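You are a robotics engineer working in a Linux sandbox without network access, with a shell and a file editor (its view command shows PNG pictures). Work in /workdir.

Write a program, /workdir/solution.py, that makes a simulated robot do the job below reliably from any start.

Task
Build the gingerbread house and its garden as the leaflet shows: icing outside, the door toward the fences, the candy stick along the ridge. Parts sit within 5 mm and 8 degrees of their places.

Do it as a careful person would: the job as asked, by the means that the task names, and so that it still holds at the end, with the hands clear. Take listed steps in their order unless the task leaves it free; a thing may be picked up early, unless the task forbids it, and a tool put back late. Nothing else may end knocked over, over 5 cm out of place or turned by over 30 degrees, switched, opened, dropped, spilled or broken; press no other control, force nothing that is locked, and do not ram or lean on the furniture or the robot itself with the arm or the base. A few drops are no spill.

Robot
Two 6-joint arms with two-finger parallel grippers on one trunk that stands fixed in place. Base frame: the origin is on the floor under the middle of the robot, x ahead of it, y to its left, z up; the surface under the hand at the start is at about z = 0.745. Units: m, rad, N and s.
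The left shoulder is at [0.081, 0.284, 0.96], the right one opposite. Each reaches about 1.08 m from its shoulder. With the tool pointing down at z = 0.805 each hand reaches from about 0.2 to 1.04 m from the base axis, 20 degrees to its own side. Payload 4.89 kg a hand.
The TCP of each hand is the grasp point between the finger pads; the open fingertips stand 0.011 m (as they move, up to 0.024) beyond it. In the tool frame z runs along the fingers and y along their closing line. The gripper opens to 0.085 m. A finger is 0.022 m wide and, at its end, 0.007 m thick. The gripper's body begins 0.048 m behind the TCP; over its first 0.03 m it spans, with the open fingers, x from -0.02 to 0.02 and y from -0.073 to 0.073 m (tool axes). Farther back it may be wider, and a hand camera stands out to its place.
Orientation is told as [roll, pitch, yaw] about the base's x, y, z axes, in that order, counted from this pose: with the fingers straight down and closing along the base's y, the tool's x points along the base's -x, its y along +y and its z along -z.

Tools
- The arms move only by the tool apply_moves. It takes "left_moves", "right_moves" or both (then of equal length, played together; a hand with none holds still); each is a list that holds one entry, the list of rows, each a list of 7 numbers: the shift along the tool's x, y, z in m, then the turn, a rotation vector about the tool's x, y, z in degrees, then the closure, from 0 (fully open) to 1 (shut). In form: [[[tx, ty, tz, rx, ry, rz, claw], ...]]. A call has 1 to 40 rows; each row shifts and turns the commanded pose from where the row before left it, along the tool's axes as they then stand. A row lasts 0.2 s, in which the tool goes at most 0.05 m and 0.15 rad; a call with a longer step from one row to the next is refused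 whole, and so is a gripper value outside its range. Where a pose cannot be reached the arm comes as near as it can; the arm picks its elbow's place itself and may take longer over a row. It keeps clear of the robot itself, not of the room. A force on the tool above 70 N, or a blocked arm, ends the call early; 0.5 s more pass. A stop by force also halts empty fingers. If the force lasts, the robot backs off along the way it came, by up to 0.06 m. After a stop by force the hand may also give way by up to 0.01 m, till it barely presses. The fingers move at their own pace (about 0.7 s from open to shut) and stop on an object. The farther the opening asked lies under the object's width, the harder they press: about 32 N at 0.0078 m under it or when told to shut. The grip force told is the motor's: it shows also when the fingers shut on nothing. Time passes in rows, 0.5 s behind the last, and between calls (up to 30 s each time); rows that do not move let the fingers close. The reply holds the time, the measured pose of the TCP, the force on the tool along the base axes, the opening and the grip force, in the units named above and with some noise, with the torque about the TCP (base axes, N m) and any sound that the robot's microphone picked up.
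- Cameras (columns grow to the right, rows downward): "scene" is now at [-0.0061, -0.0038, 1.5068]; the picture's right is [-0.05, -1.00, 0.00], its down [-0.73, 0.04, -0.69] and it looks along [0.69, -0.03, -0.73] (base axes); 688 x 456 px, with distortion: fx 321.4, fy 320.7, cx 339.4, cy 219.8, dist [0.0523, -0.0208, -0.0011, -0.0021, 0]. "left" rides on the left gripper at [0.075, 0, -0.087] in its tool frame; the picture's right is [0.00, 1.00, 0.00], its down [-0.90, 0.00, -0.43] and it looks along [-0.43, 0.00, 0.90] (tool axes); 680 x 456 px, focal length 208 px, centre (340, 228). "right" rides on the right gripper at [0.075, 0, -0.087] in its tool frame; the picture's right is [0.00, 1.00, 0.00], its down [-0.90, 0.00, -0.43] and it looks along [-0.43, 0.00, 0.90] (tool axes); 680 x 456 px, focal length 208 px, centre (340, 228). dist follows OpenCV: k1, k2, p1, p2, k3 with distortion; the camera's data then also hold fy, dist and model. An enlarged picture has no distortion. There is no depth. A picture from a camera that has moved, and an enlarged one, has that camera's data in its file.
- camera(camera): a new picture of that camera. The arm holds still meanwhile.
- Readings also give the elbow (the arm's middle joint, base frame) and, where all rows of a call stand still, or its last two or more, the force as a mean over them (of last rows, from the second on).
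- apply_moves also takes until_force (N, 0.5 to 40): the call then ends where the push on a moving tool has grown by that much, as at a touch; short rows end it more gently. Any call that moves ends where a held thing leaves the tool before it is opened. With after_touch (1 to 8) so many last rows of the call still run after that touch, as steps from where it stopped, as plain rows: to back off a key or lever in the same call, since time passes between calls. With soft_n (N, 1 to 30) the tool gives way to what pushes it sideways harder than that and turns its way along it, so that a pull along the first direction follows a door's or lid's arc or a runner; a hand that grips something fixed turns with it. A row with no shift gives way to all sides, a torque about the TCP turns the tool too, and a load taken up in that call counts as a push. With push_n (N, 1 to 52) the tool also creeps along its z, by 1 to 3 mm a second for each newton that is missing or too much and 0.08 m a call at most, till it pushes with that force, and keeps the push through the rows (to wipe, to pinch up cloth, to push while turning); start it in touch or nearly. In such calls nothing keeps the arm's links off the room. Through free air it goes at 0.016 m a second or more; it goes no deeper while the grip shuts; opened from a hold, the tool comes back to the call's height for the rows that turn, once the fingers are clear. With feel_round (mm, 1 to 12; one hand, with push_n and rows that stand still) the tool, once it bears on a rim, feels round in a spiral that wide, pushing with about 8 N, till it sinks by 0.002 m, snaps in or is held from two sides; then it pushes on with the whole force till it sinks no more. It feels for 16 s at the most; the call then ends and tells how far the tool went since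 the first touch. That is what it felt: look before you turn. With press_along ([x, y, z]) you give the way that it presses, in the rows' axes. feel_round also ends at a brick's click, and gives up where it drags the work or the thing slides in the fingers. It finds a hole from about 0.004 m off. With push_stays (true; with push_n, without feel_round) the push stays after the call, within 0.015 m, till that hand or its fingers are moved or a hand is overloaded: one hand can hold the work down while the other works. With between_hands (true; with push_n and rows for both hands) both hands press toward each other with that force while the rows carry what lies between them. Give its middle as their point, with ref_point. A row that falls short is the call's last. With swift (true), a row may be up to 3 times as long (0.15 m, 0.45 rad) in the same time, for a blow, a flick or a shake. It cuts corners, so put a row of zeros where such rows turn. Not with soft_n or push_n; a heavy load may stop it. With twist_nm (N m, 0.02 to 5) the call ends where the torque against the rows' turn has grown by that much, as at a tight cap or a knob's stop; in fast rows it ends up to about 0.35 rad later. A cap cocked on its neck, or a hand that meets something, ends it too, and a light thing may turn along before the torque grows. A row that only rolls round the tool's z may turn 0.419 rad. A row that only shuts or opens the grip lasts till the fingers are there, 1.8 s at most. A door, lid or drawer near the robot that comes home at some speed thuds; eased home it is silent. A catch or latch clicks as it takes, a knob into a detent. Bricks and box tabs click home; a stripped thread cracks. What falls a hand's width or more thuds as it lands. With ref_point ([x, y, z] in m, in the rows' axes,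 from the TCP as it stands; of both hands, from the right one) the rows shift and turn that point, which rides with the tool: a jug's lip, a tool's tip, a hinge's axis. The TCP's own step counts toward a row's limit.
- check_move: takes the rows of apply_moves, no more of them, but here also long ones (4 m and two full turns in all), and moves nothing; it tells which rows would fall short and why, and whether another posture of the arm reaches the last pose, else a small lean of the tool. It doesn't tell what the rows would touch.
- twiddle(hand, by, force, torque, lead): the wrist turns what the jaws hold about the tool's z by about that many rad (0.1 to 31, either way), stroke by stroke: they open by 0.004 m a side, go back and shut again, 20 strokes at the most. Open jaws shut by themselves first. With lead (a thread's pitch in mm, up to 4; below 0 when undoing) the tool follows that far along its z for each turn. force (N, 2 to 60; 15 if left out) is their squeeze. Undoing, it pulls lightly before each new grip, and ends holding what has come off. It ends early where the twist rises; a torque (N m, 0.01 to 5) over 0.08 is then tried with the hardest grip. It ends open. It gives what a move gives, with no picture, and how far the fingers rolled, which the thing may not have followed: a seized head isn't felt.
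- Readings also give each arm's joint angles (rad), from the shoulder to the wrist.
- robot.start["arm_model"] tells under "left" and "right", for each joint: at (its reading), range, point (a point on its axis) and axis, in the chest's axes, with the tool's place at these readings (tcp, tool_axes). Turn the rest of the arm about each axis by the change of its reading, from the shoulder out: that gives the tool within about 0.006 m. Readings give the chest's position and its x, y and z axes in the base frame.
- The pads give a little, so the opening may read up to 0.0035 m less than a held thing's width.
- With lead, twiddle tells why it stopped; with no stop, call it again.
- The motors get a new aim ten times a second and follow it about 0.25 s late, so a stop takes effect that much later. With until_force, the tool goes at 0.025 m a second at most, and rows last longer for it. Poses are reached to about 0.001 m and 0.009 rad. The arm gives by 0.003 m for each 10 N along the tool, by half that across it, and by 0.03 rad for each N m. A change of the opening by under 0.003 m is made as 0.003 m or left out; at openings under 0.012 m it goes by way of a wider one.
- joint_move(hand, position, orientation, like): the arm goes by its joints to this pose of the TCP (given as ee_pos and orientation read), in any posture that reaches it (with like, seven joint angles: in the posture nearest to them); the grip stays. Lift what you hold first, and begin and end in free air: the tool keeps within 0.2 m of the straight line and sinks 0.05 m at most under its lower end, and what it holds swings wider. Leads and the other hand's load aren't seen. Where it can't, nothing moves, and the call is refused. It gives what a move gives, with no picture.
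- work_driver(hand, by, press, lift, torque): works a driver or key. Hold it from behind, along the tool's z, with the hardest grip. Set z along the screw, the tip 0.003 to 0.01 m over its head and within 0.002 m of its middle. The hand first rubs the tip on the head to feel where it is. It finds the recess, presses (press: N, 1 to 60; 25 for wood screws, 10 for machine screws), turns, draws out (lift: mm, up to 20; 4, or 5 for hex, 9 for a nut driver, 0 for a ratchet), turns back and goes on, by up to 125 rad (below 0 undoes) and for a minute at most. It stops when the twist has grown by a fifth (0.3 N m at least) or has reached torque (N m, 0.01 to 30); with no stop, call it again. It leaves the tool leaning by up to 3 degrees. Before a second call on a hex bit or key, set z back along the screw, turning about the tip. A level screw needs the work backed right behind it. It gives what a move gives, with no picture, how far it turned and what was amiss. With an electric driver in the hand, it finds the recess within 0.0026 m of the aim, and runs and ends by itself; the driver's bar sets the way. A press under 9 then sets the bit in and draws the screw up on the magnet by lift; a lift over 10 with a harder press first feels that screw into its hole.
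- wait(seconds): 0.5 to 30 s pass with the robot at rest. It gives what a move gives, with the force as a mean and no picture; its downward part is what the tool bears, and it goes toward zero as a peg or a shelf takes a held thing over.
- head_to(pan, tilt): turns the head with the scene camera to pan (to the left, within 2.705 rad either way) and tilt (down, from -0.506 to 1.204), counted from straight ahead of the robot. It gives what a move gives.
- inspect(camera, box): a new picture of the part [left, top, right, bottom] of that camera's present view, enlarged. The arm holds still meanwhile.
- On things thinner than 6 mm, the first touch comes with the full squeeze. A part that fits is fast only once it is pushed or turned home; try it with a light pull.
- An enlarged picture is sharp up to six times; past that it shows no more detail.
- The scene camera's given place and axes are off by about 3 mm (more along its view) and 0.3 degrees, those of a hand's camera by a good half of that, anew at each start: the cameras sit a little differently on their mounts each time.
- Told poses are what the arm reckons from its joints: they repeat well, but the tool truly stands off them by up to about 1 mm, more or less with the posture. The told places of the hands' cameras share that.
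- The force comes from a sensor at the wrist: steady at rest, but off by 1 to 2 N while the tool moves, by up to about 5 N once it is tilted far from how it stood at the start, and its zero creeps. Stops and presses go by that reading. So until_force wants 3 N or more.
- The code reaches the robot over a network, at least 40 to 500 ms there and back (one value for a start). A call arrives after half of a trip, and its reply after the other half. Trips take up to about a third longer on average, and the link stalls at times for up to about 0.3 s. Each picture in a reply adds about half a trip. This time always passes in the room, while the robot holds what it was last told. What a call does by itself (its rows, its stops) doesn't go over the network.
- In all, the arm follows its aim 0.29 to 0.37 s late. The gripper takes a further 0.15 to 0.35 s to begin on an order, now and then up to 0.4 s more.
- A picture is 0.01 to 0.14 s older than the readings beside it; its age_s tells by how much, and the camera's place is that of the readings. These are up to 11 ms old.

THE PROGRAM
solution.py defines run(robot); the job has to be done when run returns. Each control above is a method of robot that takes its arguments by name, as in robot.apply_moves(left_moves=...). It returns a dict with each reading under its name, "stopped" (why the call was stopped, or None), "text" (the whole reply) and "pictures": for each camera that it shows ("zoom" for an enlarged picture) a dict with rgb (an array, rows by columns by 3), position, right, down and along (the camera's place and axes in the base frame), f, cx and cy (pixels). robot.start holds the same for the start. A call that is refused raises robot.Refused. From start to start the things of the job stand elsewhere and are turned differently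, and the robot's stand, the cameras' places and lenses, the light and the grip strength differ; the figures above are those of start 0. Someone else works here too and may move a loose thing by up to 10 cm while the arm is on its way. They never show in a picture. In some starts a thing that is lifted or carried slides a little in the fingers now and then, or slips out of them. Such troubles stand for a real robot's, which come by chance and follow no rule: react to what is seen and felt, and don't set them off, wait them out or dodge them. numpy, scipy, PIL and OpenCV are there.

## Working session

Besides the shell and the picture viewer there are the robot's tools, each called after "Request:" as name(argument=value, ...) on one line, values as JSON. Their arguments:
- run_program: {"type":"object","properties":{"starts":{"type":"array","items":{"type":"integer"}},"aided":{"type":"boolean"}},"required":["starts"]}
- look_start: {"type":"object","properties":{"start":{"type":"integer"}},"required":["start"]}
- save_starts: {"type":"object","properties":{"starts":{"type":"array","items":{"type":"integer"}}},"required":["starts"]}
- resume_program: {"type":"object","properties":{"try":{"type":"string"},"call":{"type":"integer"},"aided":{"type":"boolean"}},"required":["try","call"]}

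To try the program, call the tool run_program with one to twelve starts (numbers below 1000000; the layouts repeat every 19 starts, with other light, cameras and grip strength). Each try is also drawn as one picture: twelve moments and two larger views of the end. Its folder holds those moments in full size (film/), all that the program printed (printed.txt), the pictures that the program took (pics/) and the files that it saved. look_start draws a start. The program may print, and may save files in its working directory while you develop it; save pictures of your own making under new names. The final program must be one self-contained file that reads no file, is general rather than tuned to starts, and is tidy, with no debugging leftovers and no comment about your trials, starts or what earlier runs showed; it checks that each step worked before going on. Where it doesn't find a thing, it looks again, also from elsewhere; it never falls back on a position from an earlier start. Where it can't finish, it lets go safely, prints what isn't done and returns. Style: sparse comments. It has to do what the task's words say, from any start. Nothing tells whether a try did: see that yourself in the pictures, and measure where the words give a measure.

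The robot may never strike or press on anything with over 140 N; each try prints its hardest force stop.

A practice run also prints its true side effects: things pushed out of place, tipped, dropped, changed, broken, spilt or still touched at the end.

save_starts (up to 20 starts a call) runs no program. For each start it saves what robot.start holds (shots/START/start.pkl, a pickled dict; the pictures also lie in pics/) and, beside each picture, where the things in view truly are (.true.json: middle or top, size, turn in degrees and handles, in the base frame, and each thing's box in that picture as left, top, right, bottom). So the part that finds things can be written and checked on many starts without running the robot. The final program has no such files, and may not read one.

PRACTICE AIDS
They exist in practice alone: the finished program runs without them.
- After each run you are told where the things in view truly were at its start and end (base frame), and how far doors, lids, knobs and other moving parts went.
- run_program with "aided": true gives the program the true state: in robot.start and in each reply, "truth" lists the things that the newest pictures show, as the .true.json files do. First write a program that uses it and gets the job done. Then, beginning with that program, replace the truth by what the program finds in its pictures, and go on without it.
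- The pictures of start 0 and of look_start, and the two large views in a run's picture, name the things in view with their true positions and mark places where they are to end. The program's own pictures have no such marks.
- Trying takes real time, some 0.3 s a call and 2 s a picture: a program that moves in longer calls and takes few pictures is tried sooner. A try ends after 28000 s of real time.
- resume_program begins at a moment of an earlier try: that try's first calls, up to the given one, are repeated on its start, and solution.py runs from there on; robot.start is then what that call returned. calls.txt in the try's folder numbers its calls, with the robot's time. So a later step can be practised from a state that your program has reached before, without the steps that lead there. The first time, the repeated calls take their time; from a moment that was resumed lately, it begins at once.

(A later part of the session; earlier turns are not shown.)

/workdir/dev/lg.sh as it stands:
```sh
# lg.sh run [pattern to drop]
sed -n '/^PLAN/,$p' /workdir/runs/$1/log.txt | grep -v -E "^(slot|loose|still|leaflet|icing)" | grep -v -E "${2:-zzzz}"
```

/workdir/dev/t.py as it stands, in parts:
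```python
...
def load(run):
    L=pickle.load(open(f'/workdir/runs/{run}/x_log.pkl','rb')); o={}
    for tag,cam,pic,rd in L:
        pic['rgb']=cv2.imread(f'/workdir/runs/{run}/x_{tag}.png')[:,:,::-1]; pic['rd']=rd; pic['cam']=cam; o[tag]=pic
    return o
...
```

```bash
cd /workdir; for s in 1 7 6 9; do echo "== $s"; grep -E "^(PLAN|TROUBLE|study|SURVEY|loose lolli)|SLID" runs/022_start$s/log.txt | cut -c1-170 | tail -32; done; cat dev/replay.py; cat dev/t15.py
```

```text
== 1
sight gable [-2.23 -0.66 -0.01 -0.47 0.21 -0.12] 0.87 0.91 SLID
PLAN side left 0.0 [0. 0. 57.25 0. 180. 0. ] 0.024 0.016 to [41.5 35. -2. 0. 0. 90. ] lean [0, 0]
PLAN side left 0.0 [0. 0. 57.25 0. 180. 0. ] 0.024 0.016 to [-41.5 35. -2. 0. 0. -90. ] lean [0, 0]
PLAN roof right 1.7 [0. 0. 32.97 127.28 127.28 0. ] 0.028 0.023 to [26.87 36.5 74.13 68.88 0. 166.3 ] lean [1, 45]
TROUBLE a roof is not where it was
SURVEY missing {} placed 4
PLAN roof right 1.7 [0. 0. 32.97 127.28 127.28 0. ] 0.028 0.023 to [26.87 36.5 74.13 68.88 0. 166.3 ] lean [1, 45]
PLAN roof right 3.4 [-3.12 0. 34.99 0. 165. 0. ] 0.028 0.023 to [-26.87 36.5 74.13 -68.88 0. 166.3 ] lean [14, 30]
PLAN candy right 0.7 [0. 0. 21.3 127.28 -127.28 -0. ] 0.024 0.02 to [0. 35. 107.5 0. 0. 180. ] lean [0, 0]
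PLAN tree left 0.0 [0. 0. 70.25 0. 180. 0. ] 0.024 0.016 to [96. 35. -2. 0. 0. 0.] lean [0, 0]
sight tree [0.39 -0.04 -2.69 0.04 -0.5 0.02] 0.66 0.67 SLID
PLAN tree left 0.0 [0. 0. 70.25 0. 180. 0. ] 0.024 0.016 to [-96. 35. -2. 0. 0. 0.] lean [0, 0]
sight tree [-2.36 -0.12 -0.11 -0.2 0.78 0.07] 0.64 0.52 SLID
PLAN man left 3.2 [3.69 0. 68.77 -178.46 -0. 23.49] 0.024 0.011 to [42. -50. -2. 0. 0. 0.] lean [15, 15]
study lollipop [530.48 -13.89 755.13] [0.87 -0.48 0.01] 0.85 0.79 268 [0.59 0.12 0.15 0.22 1.56 0. ]
study lollipop [628.6 104.71 756.61] [-0.99 -0.11 -0.09] 0.93 0.85 282 [0.51 0.12 0.13 0.19 2. 0. ]
PLAN lollipop right 5.4 [-18.04 0.71 53.57 2.45 124.98 -1.28] 0.034 0.03 to [105. -50. -2. 0. 0. 180.] lean [35, 55]
TROUBLE a lollipop slipped out of the fingers
loose lollipop [724.42 -138.37 773.15] [-0.44 -0.9 -0.04] 0.89 0.79 81
SURVEY missing {} placed 10
study lollipop [725.03 -137.16 772.17] [-0.44 -0.9 -0.03] 0.81 0.76 272 [0.53 0.13 0.14 0.21 1.18 0. ]
PLAN lollipop left 12.7 [-16.86 -0.27 29. 68.85 69.95 69.95] 0.065 0.064 to [70. -12.75 15.31 73.21 74.39 -66.98] lean [5, 6]
PLAN lollipop right 5.7 [-18.05 -0.25 53.57 -0.86 125. 0.45] 0.034 0.03 to [105. -50. -2. 0. 0. 150.] lean [41, 55]
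sight lollipop [1.33 -0.3 1.75 0.1 -0.19 -0.06] 0.71 0.83 SLID
sight lollipop [1.47 -0.4 2.42 -0.12 0.1 -0.15] 0.79 0.81 SLID
TROUBLE no lollipop was found that can be moved to its place
SURVEY missing {} placed 11
TROUBLE no lollipop was found that can be moved to its place
SURVEY missing {} placed 11
TROUBLE no lollipop was found that can be moved to its place
SURVEY missing {} placed 11
TROUBLE no lollipop was found that can be moved to its place
== 7
loose lollipop [631.78 113.77 763.65] [0.11 -0.99 -0.12] 0.97 0.88 70
loose lollipop [627.87 112.49 763.36] [0.07 -0.99 -0.08] 0.94 0.84 104
SURVEY missing {} placed 0
PLAN gable left 0.0 [0. 0. 92.25 0. 180. 0. ] 0.024 0.016 to [0. -12.5 -2. 0. 0. 0. ] lean [0, 0]
PLAN gable left 2.1 [3.69 0. 91.77 -0. -165. -0. ] 0.024 0.016 to [0. 82.5 -2. 0. 0. 180. ] lean [15, 15]
PLAN side left 0.0 [0. 0. 57.25 0. 180. 0. ] 0.024 0.016 to [-41.5 35. -2. 0. 0. -90. ] lean [0, 0]
PLAN side right 0.0 [0. 0. 57.25 0. 180. 0. ] 0.024 0.016 to [41.5 35. -2. 0. 0. 90. ] lean [0, 0]
PLAN roof right 1.7 [0. 0. 32.97 127.28 127.28 0. ] 0.028 0.023 to [26.87 36.5 74.13 68.88 0. 166.3 ] lean [1, 45]
sight roof [-2.32 -0.51 0.16 0.03 1.96 0.26] 0.58 0.67 SLID
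sight roof [-2.13 -0.45 -0. 0.05 1.6 0.21] 0.57 0.7 SLID
PLAN roof right 2.2 [0. 0. 32.97 127.28 -127.28 -0. ] 0.028 0.023 to [-26.87 36.5 74.13 -68.88 0. 166.3 ] lean [1, 45]
PLAN candy right 0.7 [0. 0. 21.3 127.28 -127.28 -0. ] 0.024 0.02 to [0. 35. 107.5 0. 0. 0. ] lean [0, 0]
PLAN tree left 0.0 [0. 0. 70.25 0. 180. 0. ] 0.024 0.016 to [-96. 35. -2. 0. 0. 0.] lean [0, 0]
sight tree [-1.82 -0.83 0.34 0.08 0.98 0.05] 0.58 0.5 SLID
PLAN tree right 1.0 [0. 0. 70.25 0. 180. 0. ] 0.024 0.016 to [96. 35. -2. 0. 0. 0.] lean [1, 0]
PLAN man right 3.8 [3.69 0. 68.77 -0. -165. -0. ] 0.024 0.011 to [42. -50. -2. 0. 0. 0.] lean [15, 15]
study lollipop [629.81 112.53 762.69] [0.05 -1. -0.03] 0.88 0.87 299 [0.49 0.12 0.12 0.18 0.99 0. ]
PLAN lollipop right 1.5 [0. 0. 62.11 180. 0. 0. ] 0.034 0.03 to [105. -50. -2. 0. 0. -75.] lean [0, 0]
PLAN lollipop left 12.5 [-16.86 -0.15 29. 69.04 69.66 69.66] 0.065 0.064 to [70. -47.25 15.31 -73.94 73.28 65.98] lean [2, 6]
PLAN lollipop left 5.8 [-18.05 -0.18 53.57 -0.62 125. 0.32] 0.034 0.03 to [-105. -50. -2. 0. 0. 135.] lean [41, 55]
TROUBLE a lollipop slipped out of the fingers
loose lollipop [709.96 -129.61 775.41] [-0.13 0.99 -0.01] 0.57 0.58 94
SURVEY missing {} placed 11
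study lollipop [713.11 -135.56 771.72] [-0.11 0.99 -0.03] 0.76 0.74 200 [0.68 0.16 0.19 0.28 1.77 0. ]
TROUBLE no lollipop was found that can be moved to its place
SURVEY missing {} placed 11
TROUBLE no lollipop was found that can be moved to its place
SURVEY missing {} placed 11
TROUBLE no lollipop was found that can be moved to its place
== 6
loose lollipop [574.69 184.89 764.13] [-0.82 0.56 -0.13] 0.92 0.84 64
loose lollipop [569.57 185.36 764.25] [-0.82 0.56 -0.12] 0.97 0.84 92
loose lollipop [687.06 158.26 762.26] [-0.56 0.82 -0.07] 0.87 0.83 99
SURVEY missing {} placed 0
PLAN gable left 0.0 [0. 0. 92.25 0. 180. 0. ] 0.024 0.016 to [0. -12.5 -2. 0. 0. 0. ] lean [0, 0]
PLAN gable left 1.4 [3.69 0. 91.77 -0. -165. -0. ] 0.024 0.016 to [0. 82.5 -2. 0. 0. 180. ] lean [15, 15]
sight gable [2.73 -0.26 -0.05 -0.14 -0.19 -0.38] 0.85 0.92 SLID
sight gable [2.89 -0.13 0.29 -0.09 -0.37 -0.24] 0.85 0.91 SLID
PLAN side left 0.0 [0. 0. 57.25 0. 180. 0. ] 0.024 0.016 to [-41.5 35. -2. 0. 0. -90. ] lean [0, 0]
sight side [3.01 -1.12 -0.67 0.14 -0.95 0.11] 0.67 0.84 SLID
sight side [-3.24 -0.13 -3.43 -0.02 4.9 -0.17] 0.71 0.94 SLID
PLAN side left 0.0 [0. 0. 57.25 0. 180. 0. ] 0.024 0.016 to [-41.5 35. -2. 0. 0. -90. ] lean [7, 0]
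sight side [-0.05 -0.33 6.44 -0.04 2.3 0.03] 0.55 0.87 SLID
sight side [0.53 -0.13 -3. -0.07 -1.93 -0.06] 0.48 0.89 SLID
PLAN side left 0.0 [0. 0. 57.25 0. 180. 0. ] 0.024 0.016 to [-41.5 35. -2. 0. 0. -90. ] lean [2, 0]
TROUBLE a side is not where it was
SURVEY missing {'side': 1} placed 2
study side [786.95 -104.08 775.54] [0.01 0.19 0.98] 0.31 0.0 118 [2.49 0.86 2.4 1.4 5.59 1.97]
TROUBLE a side is not where it was
SURVEY missing {'side': 1} placed 2
study side [787.58 -104.2 775.49] [0.02 0.21 0.98] 0.39 0.0 109 [1.14 0.71 2.18 1.51 2.05 0.82]
TROUBLE a side is not where it was
SURVEY missing {'side': 1} placed 2
study side [786.68 -104.01 775.3 ] [-0.01 0.21 0.98] 0.32 0.0 114 [2.43 0.85 2.28 1.59 4.26 1.57]
TROUBLE a side is not where it was
== 9
loose lollipop [574.13 76.25 761.54] [0.31 0.95 0.03] 0.92 0.86 51
loose lollipop [620.47 142.34 762.84] [0.9 0.42 -0.07] 0.91 0.8 68
loose lollipop [573.28 77.83 763.76] [0.41 0.9 -0.13] 0.92 0.83 100
loose lollipop [620.33 142.74 763.57] [0.9 0.42 -0.09] 0.95 0.82 110
SURVEY missing {} placed 0
PLAN gable left 0.0 [0. 0. 92.25 0. 180. 0. ] 0.024 0.016 to [0. -12.5 -2. 0. 0. 0. ] lean [0, 0]
PLAN gable left 1.4 [-3.69 0. 91.77 0. 165. 0. ] 0.024 0.016 to [0. 82.5 -2. 0. 0. 180. ] lean [15, 15]
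sight gable [-1.07 0.71 1.74 0.2 0.26 0.13] 0.62 0.85 SLID
PLAN side left 0.0 [0. 0. 57.25 0. 180. 0. ] 0.024 0.016 to [41.5 35. -2. 0. 0. 90. ] lean [0, 0]
PLAN side right 1.3 [0. 0. 57.25 0. 180. 0. ] 0.024 0.016 to [-41.5 35. -2. 0. 0. -90. ] lean [0, 0]
PLAN roof right 1.6 [0. 0. 32.97 127.28 127.28 0. ] 0.028 0.023 to [26.87 36.5 74.13 0. 45. 0. ] lean [0, 45]
sight roof [1.12 -1.16 -1.41 -1.31 -1.66 0.27] 0.44 0.71 SLID
sight roof [0.55 -1.09 -1.65 -1.87 -0.77 -0.15] 0.46 0.81 SLID
PLAN roof right 4.9 [-6.67 0. 35.22 0. 150. 0. ] 0.028 0.023 to [-26.87 36.5 74.13 -68.88 0. 166.3 ] lean [29, 15]
sight roof [-1.09 -1.7 -1.09 -0.61 0.01 -0.19] 0.56 0.59 SLID
sight roof [-2.45 0.41 -0.98 -0.49 -0.41 -0.26] 0.6 0.57 SLID
PLAN candy right 0.6 [0. 0. 21.3 127.28 -127.28 -0. ] 0.024 0.02 to [0. 35. 107.5 0. 0. 0. ] lean [0, 0]
PLAN tree left 0.0 [0. 0. 70.25 0. 180. 0. ] 0.024 0.016 to [96. 35. -2. 0. 0. 0.] lean [0, 0]
PLAN tree right 0.0 [0. 0. 70.25 0. 180. 0. ] 0.024 0.016 to [-96. 35. -2. 0. 0. 0.] lean [0, 0]
TROUBLE the part is not in the hand as it was
SURVEY missing {} placed 8
PLAN tree right 0.0 [-0.3 -0. 69.21 -0. 179.62 0. ] 0.024 0.016 to [-96. 35. -2. 0. 0. 180.] lean [0, 0]
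TROUBLE the part is not in the hand as it was
SURVEY missing {} placed 8
PLAN tree right 0.0 [-0.3 -0. 69.21 -0. 179.62 0. ] 0.024 0.016 to [-96. 35. -2. 0. 0. 180.] lean [1, 0]
TROUBLE the part is not in the hand as it was
SURVEY missing {} placed 8
PLAN tree right 0.0 [-0.3 -0. 69.21 -0. 179.62 0. ] 0.024 0.016 to [-96. 35. -2. 0. 0. 180.] lean [1, 0]
TROUBLE the part is not in the hand as it was
# usage: exec this; r = Replay('runs/013_start5'); run code with it inside /tmp/rp
import pickle,os,sys,glob,time
os.environ['REPLAY']='1'; os.makedirs('/tmp/rp',exist_ok=True); os.chdir('/tmp/rp'); os.system('rm -f /tmp/rp/*')
for f in sorted(glob.glob('/workdir/dev/src/*.py'))+['/workdir/dev/devlib.py']: exec(compile(open(f).read(),f,'exec'))
np.set_printoptions(precision=2,suppress=True,linewidth=200)
class End(Exception): pass
class Replay:
    class Refused(Exception): pass
    def __init__(s,run):
        s.L=[]; f=open(f'/workdir/runs/{run}/calls.pkl','rb')
        try:
            while 1: s.L.append(pickle.load(f))
        except EOFError: pass
        s.k=0; s.start=s.get(0)
    def get(s,k):
        r=dict(s.L[k][2]); r['pictures']={c:{**p,'rgb':cv2.imdecode(p['rgb'],1)} for c,p in r['pictures'].items()}; return r
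    def __getattr__(s,name):
        def call(**kw):
            if name=='apply_moves':
                if s.k+1>=len(s.L): raise End
                if s.L[s.k+1][0]!=name:
                    return s.get(max(k for k in range(s.k+1) if s.L[k][0] in(name,'start')))
            else:
                while s.k+1<len(s.L) and s.L[s.k+1][0]!=name: s.k+=1
            s.k+=1
            if s.k>=len(s.L): raise End
            return s.get(s.k)
        return call
def sheet(ims,c,name='a',s=1):
    ims=[cv2.resize(i,None,fx=s,fy=s,interpolation=cv2.INTER_AREA) for i in ims]
    H=max(i.shape[0] for i in ims);W=max(i.shape[1] for i in ims)
    o=np.zeros((H*((len(ims)+c-1)//c),W*c,3),np.uint8)
    for k,i in enumerate(ims): o[k//c*H:k//c*H+i.shape[0],k%c*W:k%c*W+i.shape[1]]=i
    cv2.imwrite(f'/workdir/v/{name}.png',o)
exec(open('/workdir/dev/replay.py').read())
import re
def setup(run):
    r = Replay(run); b = Builder(r); b.calibrate(); b.survey()
    return r, b
def moment(r, b, run, n, placed):
    """views of the measure that ended with call n"""
    w = b.world
    w.parts = [Part(k, b.base.pose @ T, b.base) for k, T in SLOTS['base'][:placed]]
    for arm in b.arms: arm.read(r.get(n - 3))
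    r.k = n - 3
    name = r.L[n - 2][1]['camera']; arm = next(a for a in b.arms if a.name == name)
    lines = open(f'/workdir/runs/{run}/log.txt').read().split('\n')
    i = max(k for k, l in enumerate(lines) if re.match(r' +#(\d+) ', l) and int(l.split()[0][1:]) < n)
    j = max(k for k in range(i) if lines[k].startswith('hold'))
    plan = [l for l in lines[:j] if l.startswith('PLAN')][-1]
    v = np.array(re.search(r'\[(.*?)\]', plan).group(1).split(), float)
    tool = to_pose(np.r_[v[:3] * MM, v[3:] * DEG])
    return arm, inv(tool), plan.split()[1]
cases = {'021_start3': [367, 371, 382, 386], '021_start5': [373, 384], '021_start0': [407, 411, 462, 466, 472]}
ims = []
for run, ns in cases.items():
    r, b = setup(run); base0 = b.base.pose
    for n in ns:
        b.base.pose = base0
        arm, hold, kind = moment(r, b, run, n, 10)
        part = Part(kind, arm.pose @ hold); arm.load, arm.hold = part, hold; b.world.parts.append(part)
        class G: contact = np.array([0, 0, 0.046])
        arm.grasp = G
        class P: board = b.base; pose = part.pose
        Recorder.n = n; note('CASE', run, n)
        try: b.sight(arm, P)
        except Trouble as t: note('TROUBLE', t)
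        a = cv2.imread(glob.glob('s%03d_*.jpg' % n)[0]); ims.append(np.hstack([a[:456], a[456:, :680]]))
print(''.join(l for l in open('log.txt') if l.startswith(('CASE', 'sight', '     try', 'TROUBLE', '  board'))))
sheet([ims[int(k)] for k in sys.argv[1:]] or ims[:4], 1)
```

```bash
cd /workdir; sh dev/lg.sh 022_start6 "zzz" | cut -c1-190 | awk '/PLAN side/{c++} c>=1' | head -90; grep calib runs/022_start6/log.txt | cut -c1-250; ls runs/022_start6 | head -80
```

```text
PLAN side left 0.0 [0. 0. 57.25 0. 180. 0. ] 0.024 0.016 to [-41.5 35. -2. 0. 0. -90. ] lean [0, 0]
    #89 180.9 l [638.7 314.6 903. ] F [0.3 -0.3 -0.1] w 23.5 g 0.0   
  board [0.2 0.28 -0.32 -0.04 0.03 -0.04] 0.92 2242 [0.04 0.31 -0.01 0.03] [-0.79 -0.6 0.01 -0.08]
fetch side [640.14 314.45 750.68 -0.1 -0.09 -87.7 ] 0.78 0.68 338
    #93 186.7 l [640.1 314.5 841.9] F [0. -0.1 0.6] w 23.5 g 0.1 {'until_force': 6}  
  board [-0.03 -0.25 0.3 -0.03 -0.01 -0.02] 0.92 2122 [-0.45 0.24 -0.02 0.05] [-0.51 -1.01 0.01 -0.09]
fetch side [639.94 314.4 750.93 -0.23 -0.1 -87.66] 0.8 0.68 303
    #97 191.5 l [640.1 314.7 814.7] F [0.04 -0.06 0.23] w 23.5 g 0.0 {'until_force': 5}  
    #98 194.0 l [639.3 313.5 808. ] F [-0.06 -0.19 0.38] w 23.5 g 0.2 {'until_force': 4}  
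    #99 195.7 l [639.3 313.5 808.1] F [-0.06 -0.19 0.41] w 7.7 g 0.3   
    #100 197.5 l [639.3 313.5 808.1] F [-0.05 -0.2 0.4 ] w 10.3 g 0.0   
    #101 199.4 l [639.3 313.5 808.1] F [-0.08 -0.25 0.41] w 6.7 g 4.5   
hold [1.08 0.77 -0.08 0.2 -0.33 0.17]
    #102 201.4 l [639.2 313.4 823.8] F [-0.1 0. -0.1] w 6.7 g 5.0   
    #103 207.3 l [788.9 -21.8 936.2] F [-0.3 0.3 0.1] w 6.7 g 4.5   
  board [0.31 -0.32 0.13 -0.02 0.01 0.01] 0.97 1111 [0. 0.05 -0.01 -0.01] [0.09 -1.12 -0. -0.01]
     try [0.79 -1.42 0.51 0.08 0.24 -0.01] 0.7 0.87 324
     try [1.04 -1.33 0.62 0.09 0.19 0.07] 0.7 0.88 324
     try [1.2 -1.28 0.66 0.09 0.1 0.16] 0.7 0.88 324
sight side [0.79 -1.42 0.51 0.08 0.24 -0.01] 0.7 0.87 
    #107 215.0 l [789.2 -23.6 823.8] F [0.1 -0.3 0.3] w 6.7 g 4.6 {'until_force': 6}  
  board [-0.03 0.01 0.06 -0. -0.02 0.01] 0.97 1241 [0.35 -0.19 -0.01 -0.03] [0.24 -1.09 0. -0.01]
     try [1.57 -1.08 0.09 0.13 0.01 0.07] 0.52 0.8 210
     try [3.01 -1.12 -0.67 0.14 -0.95 0.11] 0.67 0.84 209
     try [3.84 -1.12 -5.34 0.12 -2.21 0.1 ] 0.71 0.81 193
sight side [3.01 -1.12 -0.67 0.14 -0.95 0.11] 0.67 0.84 SLID
    #111 218.3 l [789.7 -24. 824.6] F [0.1 -0.2 0.1] w 6.7 g 4.6 {'until_force': 5}  
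    #112 220.1 l [789.6 -25.3 821.8] F [0.04 -0.33 0.22] w 6.7 g 4.9 {'until_force': 4}  
over (0, 0) [0.32 0.93 14.96 0.03 0.08 0.19]
    #113 222.9 l [790.8 -24.3 815.4] F [-0.87 -0.12 2.41] w 6.7 g 4.1 {'until_force': 3}  
  board [-0.12 0.08 -0.24 0.01 0. 0.04] 0.98 1222 [0.8 0.16 -0. -0.06] [0.1 -0.83 0.03 0.01]
     try [-0.03 -0.11 -0.07 -0.02 0.05 -0.15] 0.55 0.97 173
     try [-1.73 -0.08 -0.07 -0. 2.58 -0.11] 0.64 0.95 170
     try [-3.24 -0.13 -3.43 -0.02 4.9 -0.17] 0.71 0.94 150
sight side [-3.24 -0.13 -3.43 -0.02 4.9 -0.17] 0.71 0.94 SLID
    #117 227.3 l [790.3 -24.8 810.9] F [-1.38 -0.02 4.9 ] w 6.7 g 4.8 {'until_force': 5}  
down [-3.56 0.42 0.86 0.01 4.97 -0.01]
    #118 229.1 l [790.2 -24.7 810.9] F [0.14 -0.24 0.59] w 16.3 g 0.1   
    #119 231.1 l [790.9 -24.5 842.3] F [0.2 -0.3 -0.2] w 16.3 g 0.0   
  board [0.12 -0.19 0.12 0. -0.01 -0.04] 0.95 1259 [0.48 0.54 0.01 -0.03] [0.05 -1.17 0. -0.01]
     try [0.09 -0.34 0.19 -0.23 0.22 -0.07] 0.69 0.94 202
     try [-4.6 -0.48 1.76 -0.37 7.21 -0.04] 0.74 0.97 196
placed side [-4.6 -0.48 1.76 -0.37 7.21 -0.04] 0.74 0.97
PLAN side left 0.0 [0. 0. 57.25 0. 180. 0. ] 0.024 0.016 to [-41.5 35. -2. 0. 0. -90. ] lean [7, 0]
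    #123 237.4 l [786.8 -23.1 903.2] F [0.2 -0.3 0.1] w 24.5 g 0.0   
  board [-0.07 0.16 -0.36 -0.01 -0. -0. ] 0.97 1308 [0.34 0.49 -0. -0.03] [0.17 -1.34 -0. -0.03]
fetch side [793.77 -22.73 750.21 -11.12 -0.41 177.86] 0.7 0.98 194
    #127 242.9 l [787.2 -22.8 847. ] F [0. 0. 0.8] w 24.5 g 0.1 {'until_force': 6}  
  board [0.17 -0.23 0.25 0.02 0.02 -0.02] 0.97 1215 [0.23 0.72 0.01 -0.02] [-0.07 -1.45 -0.01 -0.01]
fetch side [793.56 -22.96 750.48 -11.18 -0.36 177.93] 0.7 0.98 187
    #131 247.8 l [786.1 -23.2 814.8] F [0.26 -0.07 0.55] w 24.5 g 0.0 {'until_force': 5}  
    #132 250.6 l [786.5 -23.2 807.2] F [0.34 -0.16 0.61] w 24.5 g 0.0 {'until_force': 4}  
    #133 252.2 l [786.5 -23.5 807.3] F [0.28 -0.83 0.57] w 7.7 g 1.7   
    #134 254.0 l [786.5 -23.5 807.3] F [0.21 -0.45 0.5 ] w 11.3 g 0.1   
    #135 255.8 l [786.4 -23.6 807.2] F [0.26 -1.39 0.47] w 5.5 g 25.3   
hold [-0.01 -0.52 -0.08 -0.03 -0.09 -0.29]
    #136 257.6 l [786.5 -23.4 823.1] F [0.4 -0.1 -0.4] w 5.5 g 25.1   
    #137 261.2 l [788.2 -22.8 935.8] F [0.1 -0.3 0. ] w 5.5 g 24.8   
  board [-0.19 0.05 0.42 -0. -0.01 0.03] 0.96 1146 [0.13 0.09 -0. -0.02] [0.21 -1.25 -0.01 0. ]
     try [0.44 -0.3 0.55 0.06 -0.31 0.11] 0.36 0.79 292
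     try [-0.05 -0.33 6.44 -0.04 2.3 0.03] 0.55 0.87 281
     try [-0.02 -0.31 6.53 -0.03 2.36 0.04] 0.55 0.87 281
sight side [-0.05 -0.33 6.44 -0.04 2.3 0.03] 0.55 0.87 SLID
    #141 270.1 l [791. -23.5 817.5] F [0.3 0.1 0.1] w 5.5 g 24.9 {'until_force': 6}  
  board [0.04 0.07 -0.28 -0.01 0.02 -0. ] 0.98 1225 [0.5 0.01 -0.01 -0.04] [0.07 -1.16 0.01 -0. ]
     try [0.06 -0.14 -0.01 -0.01 0.11 -0.05] 0.49 0.92 189
     try [-0.37 -0.1 -0.77 -0.02 1.73 -0. ] 0.49 0.91 178
     try [-0.35 -0.09 -0.68 0. 1.98 -0.03] 0.48 0.91 189
sight side [0.06 -0.14 -0.01 -0.01 0.11 -0.05] 0.49 0.92 
    #145 274.0 l [791.1 -23.4 814.6] F [-0.23 -0.49 0.19] w 5.5 g 24.6 {'until_force': 4}  
over (0, 0) [-0.08 -0.1 14.99 0.09 0.18 0.07]
    #146 275.6 l [791.1 -23.6 813.5] F [0. -0.5 0.8] w 5.5 g 25.1 {'until_force': 3} stopped in row 4 (left hand): TOUCH 
  board [0.08 0.03 -0.03 0. -0.01 0. ] 0.97 1220 [0.64 0.04 -0.01 -0.04] [0.01 -1.09 0.01 -0. ]
     try [-0.09 0.1 -0.43 -0.02 0.09 0.12] 0.41 0.92 160
     try [-0.28 -0.1 -1.73 -0.11 0.37 -0.03] 0.43 0.91 138
     try [0.53 -0.13 -3. -0.07 -1.93 -0.06] 0.48 0.89 138
sight side [0.53 -0.13 -3. -0.07 -1.93 -0.06] 0.48 0.89 SLID
    #150 279.1 l [790.8 -23.6 820.1] F [0. -0.4 -0.6] w 5.5 g 25.4   
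    #151 280.3 l [789.8 -23.5 821.3] F [0.1 0. -0.2] w 5.5 g 24.9 {'until_force': 5}  
    #152 282.3 l [790.4 -23.7 817. ] F [0.19 -0.2 -0.05] w 5.5 g 25.1 {'until_force': 4}  
over (0, 0) [-0.24 0.01 14.38 0.01 -0.26 0. ]
    #153 284.3 l [790.1 -23.6 812.5] F [-0.3 0.1 0.8] w 5.5 g 25.2 {'until_force': 3} stopped in row 6 (left hand): TOUCH 
  board [-0.12 -0.01 0.21 -0. -0. -0.01] 0.98 1241 [0.36 0.05 0. -0.03] [0.21 -1.14 0.01 -0. ]
     try [-0.08 0.1 0.1 0.03 -0.02 -0.04] 0.42 0.9 128
     try [-0.15 0.08 0.15 0.02 0.01 -0.04] 0.44 0.91 128
     try [-0.17 0.08 0.16 0.02 0.03 -0.04] 0.44 0.91 129
sight side [-0.08 0.1 0.1 0.03 -0.02 -0.04] 0.42 0.9 
    #157 288.0 l [790.1 -23.8 812.4] F [-0.3 0.2 1.1] w 5.5 g 25.4 {'until_force': 5} stopped in row 4 (left hand): TOUCH 
down [-0.05 0.13 9.57 -0.1 -0.15 0.01]
    #158 289.6 l [790.2 -23.8 812.5] F [0.04 0.04 0.51] w 16.1 g 0.1   
calib [(array([751.48, -62.68, 749.57,  -0.08,   0.08, -91.66]), 1.0), (array([754.15, -62.18, 749.6 ,   0.01,   0.2 , -91.69]), 0.99), (array([753.66, -65.14, 749.31,  -0.02,  -0.04, -91.66]), 1.0)]
calib [752.89 -63.62 751. -0. 0. -91.67] 1.0 [-3.81 -0.81 -6.77 -0.28 0.22 -0.1 ] [-0.99 -0.14 -1.73 -0.05 -0.11 -0.05]
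calib [(array([751.98, -63.06, 752.75,  -0.03,   0.09, -91.68]), 1.0), (array([753.99, -63.12, 752.38,   0.04,   0.01, -91.66]), 1.0), (array([752.74, -65.06, 752.62,  -0.07,  -0.01, -91.7 ]), 1.0)]
calib [752.8 -63.76 751. -0. 0. -91.69] 1.0 [-3.91 -1.19 -7.13 -0.3 0.23 -0.09] [-0.02 -1.4 1.08 0.08 -0.02 -0.01]
calls.pkl
calls.txt
film
film.png
log.txt
pics
printed.txt
s028_survey.jpg
s032_fetch_gable.jpg
s036_fetch_gable.jpg
s046_sight_gable.jpg
s050_sight_gable.jpg
s058_placed_gable.jpg
s062_fetch_gable.jpg
s066_fetch_gable.jpg
s076_sight_gable.jpg
s080_sight_gable.jpg
s088_placed_gable.jpg
s092_fetch_side.jpg
s096_fetch_side.jpg
s106_sight_side.jpg
s110_sight_side.jpg
s116_sight_side.jpg
s122_placed_side.jpg
s126_fetch_side.jpg
s130_fetch_side.jpg
s140_sight_side.jpg
s144_sight_side.jpg
s149_sight_side.jpg
s156_sight_side.jpg
s162_placed_side.jpg
s166_fetch_side.jpg
s170_fetch_side.jpg
s177_survey.jpg
s196_study_side.jpg
s203_survey.jpg
s222_study_side.jpg
s229_survey.jpg
s248_study_side.jpg
solution.py
```

```bash
cd /workdir; python3 -c "
import cv2,numpy as np
ims=[cv2.imread('runs/022_start6/'+n) for n in ['s096_fetch_side.jpg','s110_sight_side.jpg','s116_sight_side.jpg','s122_placed_side.jpg']]
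cv2.imwrite('v/a.png',np.vstack([np.hstack([a[:456],a[456:,:680]]) for a in ims]))"
```

```text
(no output)
```

View /workdir/v/a.png

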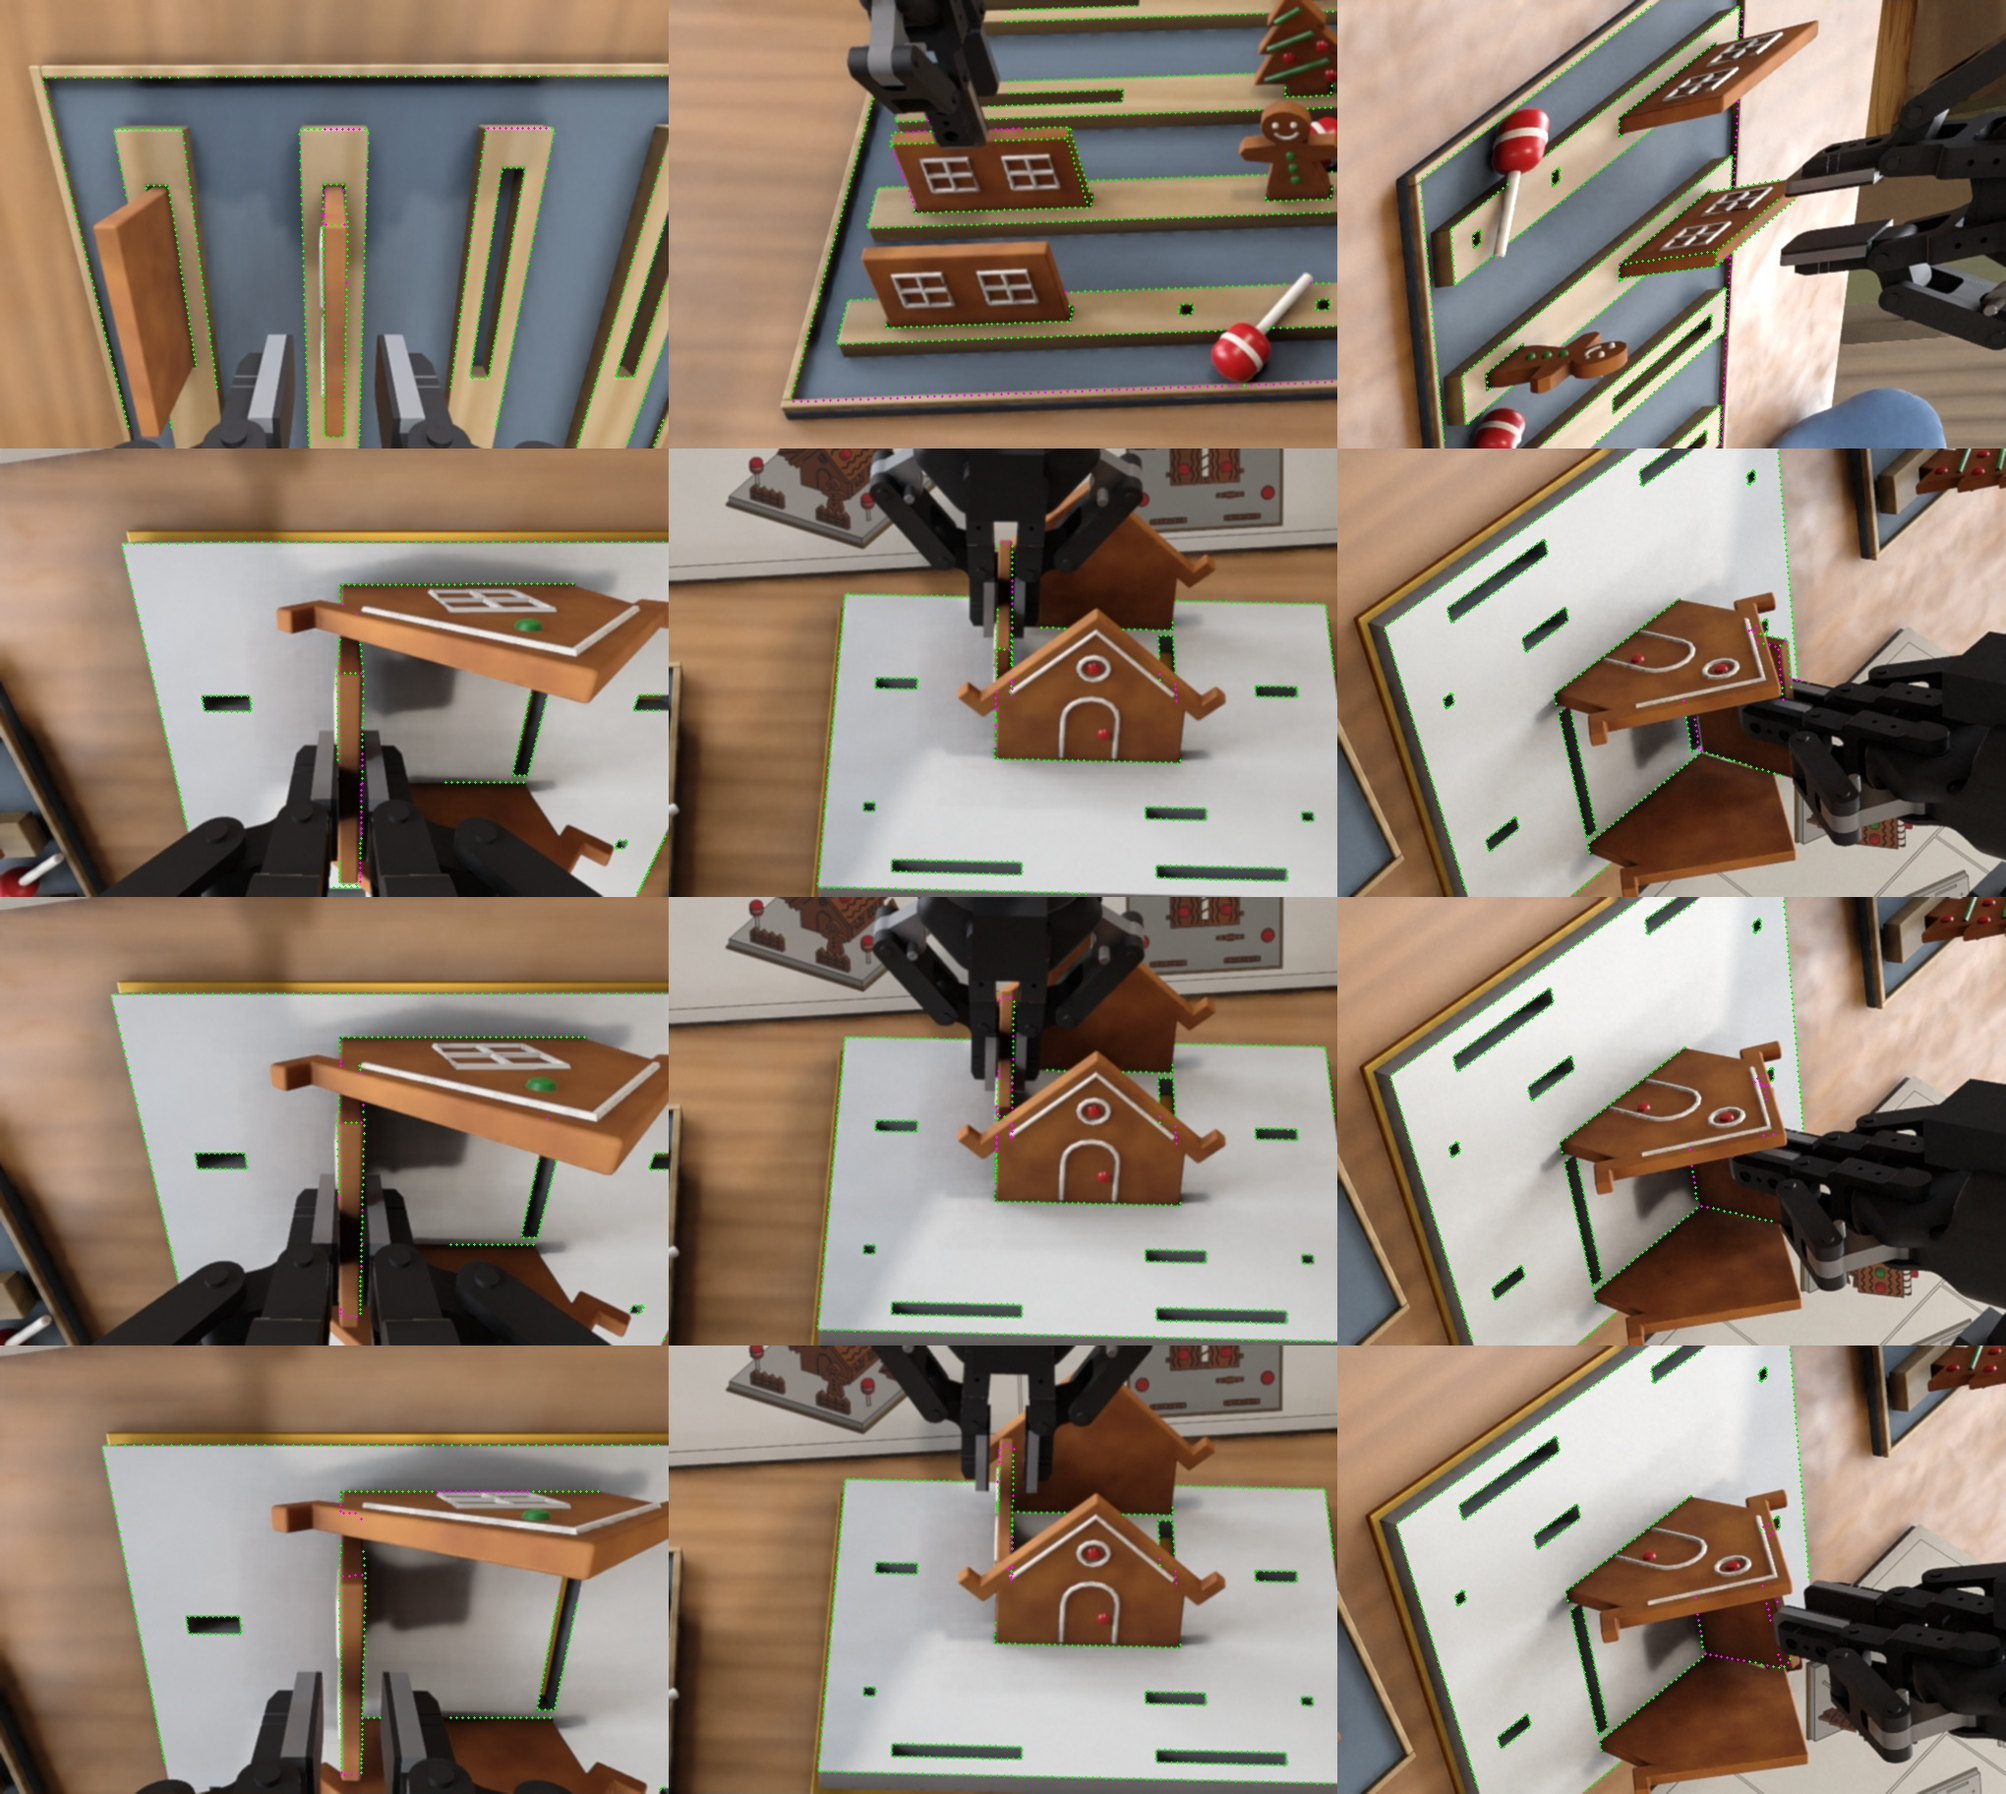

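```bash
cd /workdir; for s in 1 7; do echo == $s; grep -B14 -A2 "slipped" runs/022_start$s/log.txt | cut -c1-200; done; for r in 021_start4 022_start10; do echo == $r;  grep -B7 "slipped" runs/$r/log.txt | cut -c1-200; done; grep -B14 -m1 "not in the hand" runs/022_start9/log.txt | cut -c1-200
```

```text
== 1
fetch lollipop [504.34 -0.53 757.72 24.72 89.66 -20.33] 0.73 0.75 172
    #379 608.3 r [552.4 -26.6 779.9] F [-2.79 -0.89 0.15] w 34.5 g 0.1 {'until_force': 5}  
    #380 610.7 r [551.3 -26.5 773.7] F [-3.63 0.24 0.4 ] w 34.5 g 0.1 {'until_force': 4}  
    #381 612.3 r [551.4 -26.5 773.7] F [-3.63 0.31 0.54] w 19.6 g 11.7   
hold [-0.5 0.29 -0.2 0.16 0.22 0.08]
    #382 614.1 r [551.8 -26.6 790.4] F [-3. -0.8 -0.6] w 19.6 g 11.5   
    #383 621.3 r [645.1 -179.6 939. ] F [-3.9 -1.2 -1.7] w 19.6 g 11.7   
  board [-1.78 0.57 0.18 0.03 0. -0.01] 0.99 637 [-1.9 0.27 0.04 -0.01] [1.34 1.56 -0.01 -0.02]
     try [0.45 -1.41 -0.17 -1.06 0.19 -0.11] 0.76 0.84 160
     try [0.36 -1.45 -0.1 -1.19 0.68 -0.12] 0.77 0.83 161
     try [2.95 -1.06 0.01 -0.73 -2.36 -0.2 ] 0.72 0.77 165
sight lollipop [0.45 -1.41 -0.17 -1.06 0.19 -0.11] 0.76 0.84 
    #387 624.5 r [645.2 -177.3 901.2] F [-3.5 -1.1 -1.8] w 14.8 g 0.1 {'until_force': 6} stopped in row 2 (right hand): the held thing left the tool ['heard']
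    #389 627.0 r [645.2 -177.3 901.4] F [-3.64 -1. -1.45] w 30.0 g 0.1   
TROUBLE a lollipop slipped out of the fingers
    #390 631.8 r [489.9 -440.3 1099.7] F [-1.4 -0.3 -1.2] w 30.0 g 0.0   
  board [2.02 -0.18 -0.37 -0.05 0.02 -0.02] 0.96 873 [0.15 0.08 -0.04 -0.01] [-0.83 1.09 -0.01 0.01]
== 7
     try [-0.8 0. -0.85 0.09 0.59 -0. ] 0.85 0.81 162
placed lollipop [-0.54 -0.07 -0.71 0.03 0.47 0.01] 0.86 0.82
PLAN lollipop left 5.8 [-18.05 -0.18 53.57 -0.62 125. 0.32] 0.034 0.03 to [-105. -50. -2. 0. 0. 135.] lean [41, 55]
    #400 789.3 l [703.9 121.1 910.7] F [1.7 -0.1 0.7] w 33.5 g 0.1   
fetch lollipop [649.06 125.66 767.79 3.49 96.5 -4. ] 0.78 0.83 174
    #404 796.3 l [704.3 120.4 810.6] F [1.8 -0.2 0.4] w 33.5 g 0.1 {'until_force': 6}  
fetch lollipop [649.23 125.42 768.02 3.39 96.61 -3.88] 0.78 0.83 175
    #408 800.5 l [704.6 121.8 786.5] F [1.92 0.01 0.61] w 33.5 g 0.1 {'until_force': 5}  
    #409 803.1 l [704.8 120.6 779.9] F [1.9 0.03 0.88] w 33.5 g 0.1 {'until_force': 4}  
    #410 805.4 l [704.8 120.7 780. ] F [2.03 0.19 0.86] w 18.8 g 17.8   
hold [0.19 0.25 0.49 0.05 0.16 -0.38]
    #411 807.5 l [704.7 120.6 795.7] F [1.7 -0.1 0.1] w 18.8 g 18.5   
    #412 813.5 l [680.2 -27.9 941.5] F [-0.4 -2.3 0.2] w 14.4 g 0.1  stopped in row 25 (left hand): the held thing left the tool ['heard']
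    #414 816.7 l [680.2 -27.9 941.5] F [-0.11 -2.3 -0.08] w 29.6 g 0.1   
TROUBLE a lollipop slipped out of the fingers
    #415 821.5 l [489.3 439.7 1099.8] F [0. -0.6 -1.8] w 29.6 g 0.1   
  board [-0.29 -0.2 0.11 0.02 0.01 -0.03] 0.93 927 [0.31 0.5 -0.01 0.02] [-0.29 -1.02 -0.01 -0.03]
== 021_start4
    #173 288.2 r [696.9 -378.9 790.1] F [0.16 -0.08 0.09] w 28.1 g 0.2 {'until_force': 5}  
    #174 290.6 r [696.9 -378.3 782. ] F [0.58 -0.6 0.32] w 28.1 g 0.1 {'until_force': 4}  
    #175 292.0 r [696.9 -378.2 782.5] F [0.44 -0.24 1.25] w 15.2 g 10.6   
hold [0.17 0.46 -0.22 -0.11 -0.42 0.33]
    #176 293.8 r [696.9 -378.5 798.1] F [-0.2 -0.3 -1.2] w 15.2 g 10.4   
    #177 295.8 r [695.5 -375.8 911.4] F [0.3 -0.4 -0.5] w 11.1 g 0.1  stopped in row 7 (right hand): the held thing left the tool ['heard']
    #179 298.5 r [695.5 -375.9 911.3] F [0.32 -0.47 -0.42] w 23.3 g 0.0   
TROUBLE a roof slipped out of the fingers
== 022_start10
    #170 271.9 r [695.7 -266. 791.3] F [-0.03 -0.28 0.21] w 28.2 g 0.1 {'until_force': 5}  
    #171 274.3 r [695.8 -266. 785.2] F [-0.23 -0.34 0.09] w 28.2 g 0.0 {'until_force': 4}  
    #172 275.7 r [695.8 -266. 785.3] F [-0.19 -0.32 0.15] w 14.4 g 9.6   
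hold [0.02 -0.18 0.7 0.07 0.26 0.19]
    #173 277.5 r [695.6 -266. 800.8] F [-0.1 -0.3 -0.5] w 14.4 g 10.2   
    #174 279.0 r [695.5 -265.7 879.6] F [-0.2 -0.5 0.1] w 10.9 g 0.0  stopped in row 5 (right hand): the held thing left the tool 
    #176 281.5 r [695.5 -265.8 879.6] F [-0.3 -0.34 -0.09] w 22.7 g 0.0   
TROUBLE a roof slipped out of the fingers
    #288 470.2 r [734.7 110.7 837.3] F [0.3 0.3 0.5] w 6.7 g 2.7   
    #289 479.1 r [843.7 -102.2 954.6] F [-0.4 -0.2 1.4] w 6.7 g 2.7   
    #290 480.5 r [850.8 -114.7 956.2] F [0.9 0.3 1.4] w 6.7 g 2.5   
  board [0.78 0.04 0.4 -0.05 -0.07 -0.07] 0.98 603 [-0.15 0.51 -0. -0.01] [0.54 -0.86 0.01 -0.06]
     try [0.96 -0.86 -0.09 0.04 -0.09 0.15] 0.62 0.58 264
     try [0.98 -0.87 -0.27 0.02 0.21 0.14] 0.61 0.59 264
     try [0.99 -0.88 -0.27 0.02 0.23 0.14] 0.59 0.59 263
sight tree [0.96 -0.86 -0.09 0.04 -0.09 0.15] 0.62 0.58 
    #294 487.6 r [850.6 -114.7 836.2] F [-0.2 -0.1 1.4] w 6.7 g 2.5 {'until_force': 6}  
  board [-0.3 0.19 0.13 0.02 0.03 0.06] 0.98 752 [0.57 0.11 0.01 -0.03] [0.34 -1.15 -0.01 -0.04]
     try [0.88 -0.49 0.29 0.17 -0.01 0.05] 0.69 0.25 167
     try [0.99 -0.5 0.02 0.16 0.23 0.05] 0.62 0.25 166
     try [1.01 -0.5 -0. 0.17 0.24 0.05] 0.64 0.25 168
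sight tree [0.88 -0.49 0.29 0.17 -0.01 0.05] 0.69 0.25 
TROUBLE the part is not in the hand as it was
```

```bash
cd /workdir; ls shots/ | head -30; python3 -c "
import json,glob
f=glob.glob('shots/0/pics/*scene.true.json')+glob.glob('shots/0/*scene*.true.json')
print(f); d=json.load(open(f[0])); print(json.dumps(d)[:1500])"
```

```text
0
1
10
11
12
13
14
15
16
17
18
2
3
4
5
6
7
8
9
['shots/0/pics/000_scene.true.json']
{"time_s": 0.0, "things": [{"name": "slotted house base", "centre": [0.751, -0.052, 0.753], "size": [0.26, 0.21, 0.016], "yaw": -98.0, "tilt": 0, "foot_top_z": [0.745, 0.761], "box": [297, 186, 380, 237]}, {"name": "door gable", "centre": [0.745, 0.311, 0.802], "size": [0.129, 0.007, 0.103], "yaw": -94.0, "tilt": 0, "foot_top_z": [0.751, 0.854], "box": [205, 191, 246, 214]}, {"name": "window gable", "centre": [0.81, 0.306, 0.802], "size": [0.129, 0.007, 0.103], "yaw": -94.0, "tilt": 0, "foot_top_z": [0.751, 0.854], "box": [211, 177, 251, 200]}, {"name": "gingerbread side", "centre": [0.68, 0.316, 0.778], "size": [0.078, 0.007, 0.055], "yaw": -94.0, "tilt": 0, "foot_top_z": [0.751, 0.806], "box": [206, 216, 237, 229]}, {"name": "gingerbread side", "centre": [0.615, 0.321, 0.778], "size": [0.078, 0.007, 0.055], "yaw": -94.0, "tilt": 0, "foot_top_z": [0.751, 0.806], "box": [199, 233, 231, 245]}, {"name": "gingerbread tree", "centre": [0.799, 0.171, 0.79], "size": [0.05, 0.007, 0.078], "yaw": -94.0, "tilt": 0, "foot_top_z": [0.751, 0.829], "box": [266, 184, 282, 201]}, {"name": "gingerbread tree", "centre": [0.734, 0.176, 0.79], "size": [0.05, 0.007, 0.078], "yaw": -94.0, "tilt": 0, "foot_top_z": [0.751, 0.829], "box": [263, 198, 278, 215]}, {"name": "red lollipop", "centre": [0.702, 0.221, 0.762], "size": [0.021, 0.021, 0.058], "yaw": 159.0, "tilt": 93, "foot_top_z":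 [0.749, 0.775], "box": [247, 216, 258, 224]}, {"name": "red lollipop", "centre": [0.58, 0.143, 0.762], "size": [0
```

```bash
cd /workdir; python3 -c "
import cv2,numpy as np,json
ims=[cv2.imread(f'shots/{s}/pics/000_scene.png') for s in (1,6,12,17)]
cv2.imwrite('v/a.png',np.vstack([np.hstack(ims[:2]),np.hstack(ims[2:])]))
for s in range(19):
    d=json.load(open(f'shots/{s}/pics/000_scene.true.json'))['things']
    print(s,[(t['name'][:9],t['centre'][:2],t['yaw']) for t in d if max(t['size'])>0.2])
"
```

```text
0 [('slotted h', [0.751, -0.052], -98.0), ('roof boar', [0.663, -0.349], -90.0)]
1 [('slotted h', [0.701, -0.058], -93.0), ('gable boa', [0.65, 0.245], -90.0)]
2 [('slotted h', [0.733, -0.051], -90.0), ('gable boa', [0.65, 0.245], -90.0)]
3 [('slotted h', [0.742, -0.105], 93.0), ('gable boa', [0.7, 0.195], -90.0)]
4 [('slotted h', [0.591, -0.052], 89.0), ('gable boa', [0.655, 0.263], -88.0)]
5 [('slotted h', [0.623, 0.012], 177.0), ('roof boar', [0.669, -0.262], -83.0)]
6 [('slotted h', [0.753, -0.065], -92.0), ('gable boa', [0.673, 0.264], -87.0)]
7 [('slotted h', [0.744, -0.119], -90.0), ('gable boa', [0.703, 0.191], -94.0)]
8 [('slotted h', [0.646, -0.031], 4.0), ('gable boa', [0.65, 0.245], -90.0)]
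9 [('slotted h', [0.756, -0.078], 179.0), ('gable boa', [0.7, 0.195], -90.0)]
10 [('slotted h', [0.683, -0.063], -16.0), ('roof boar', [0.65, -0.345], -90.0)]
11 [('slotted h', [0.643, -0.058], 172.0), ('roof boar', [0.682, -0.354], -92.0)]
12 [('slotted h', [0.725, -0.107], -177.0), ('gable boa', [0.701, 0.206], -88.0)]
13 [('slotted h', [0.716, -0.121], -3.0), ('roof boar', [0.634, -0.398], -85.0)]
14 [('slotted h', [0.757, -0.158], -90.0), ('gable boa', [0.65, 0.145], -90.0)]
15 [('slotted h', [0.701, -0.057], 3.0), ('gable boa', [0.67, 0.261], -89.0)]
16 [('slotted h', [0.694, -0.019], -90.0), ('roof boar', [0.713, -0.298], -91.0)]
17 [('slotted h', [0.725, -0.05], -90.0), ('roof boar', [0.683, -0.361], -87.0)]
18 [('slotted h', [0.687, -0.016], -89.0), ('roof boar', [0.62, -0.307], -84.0)]
```

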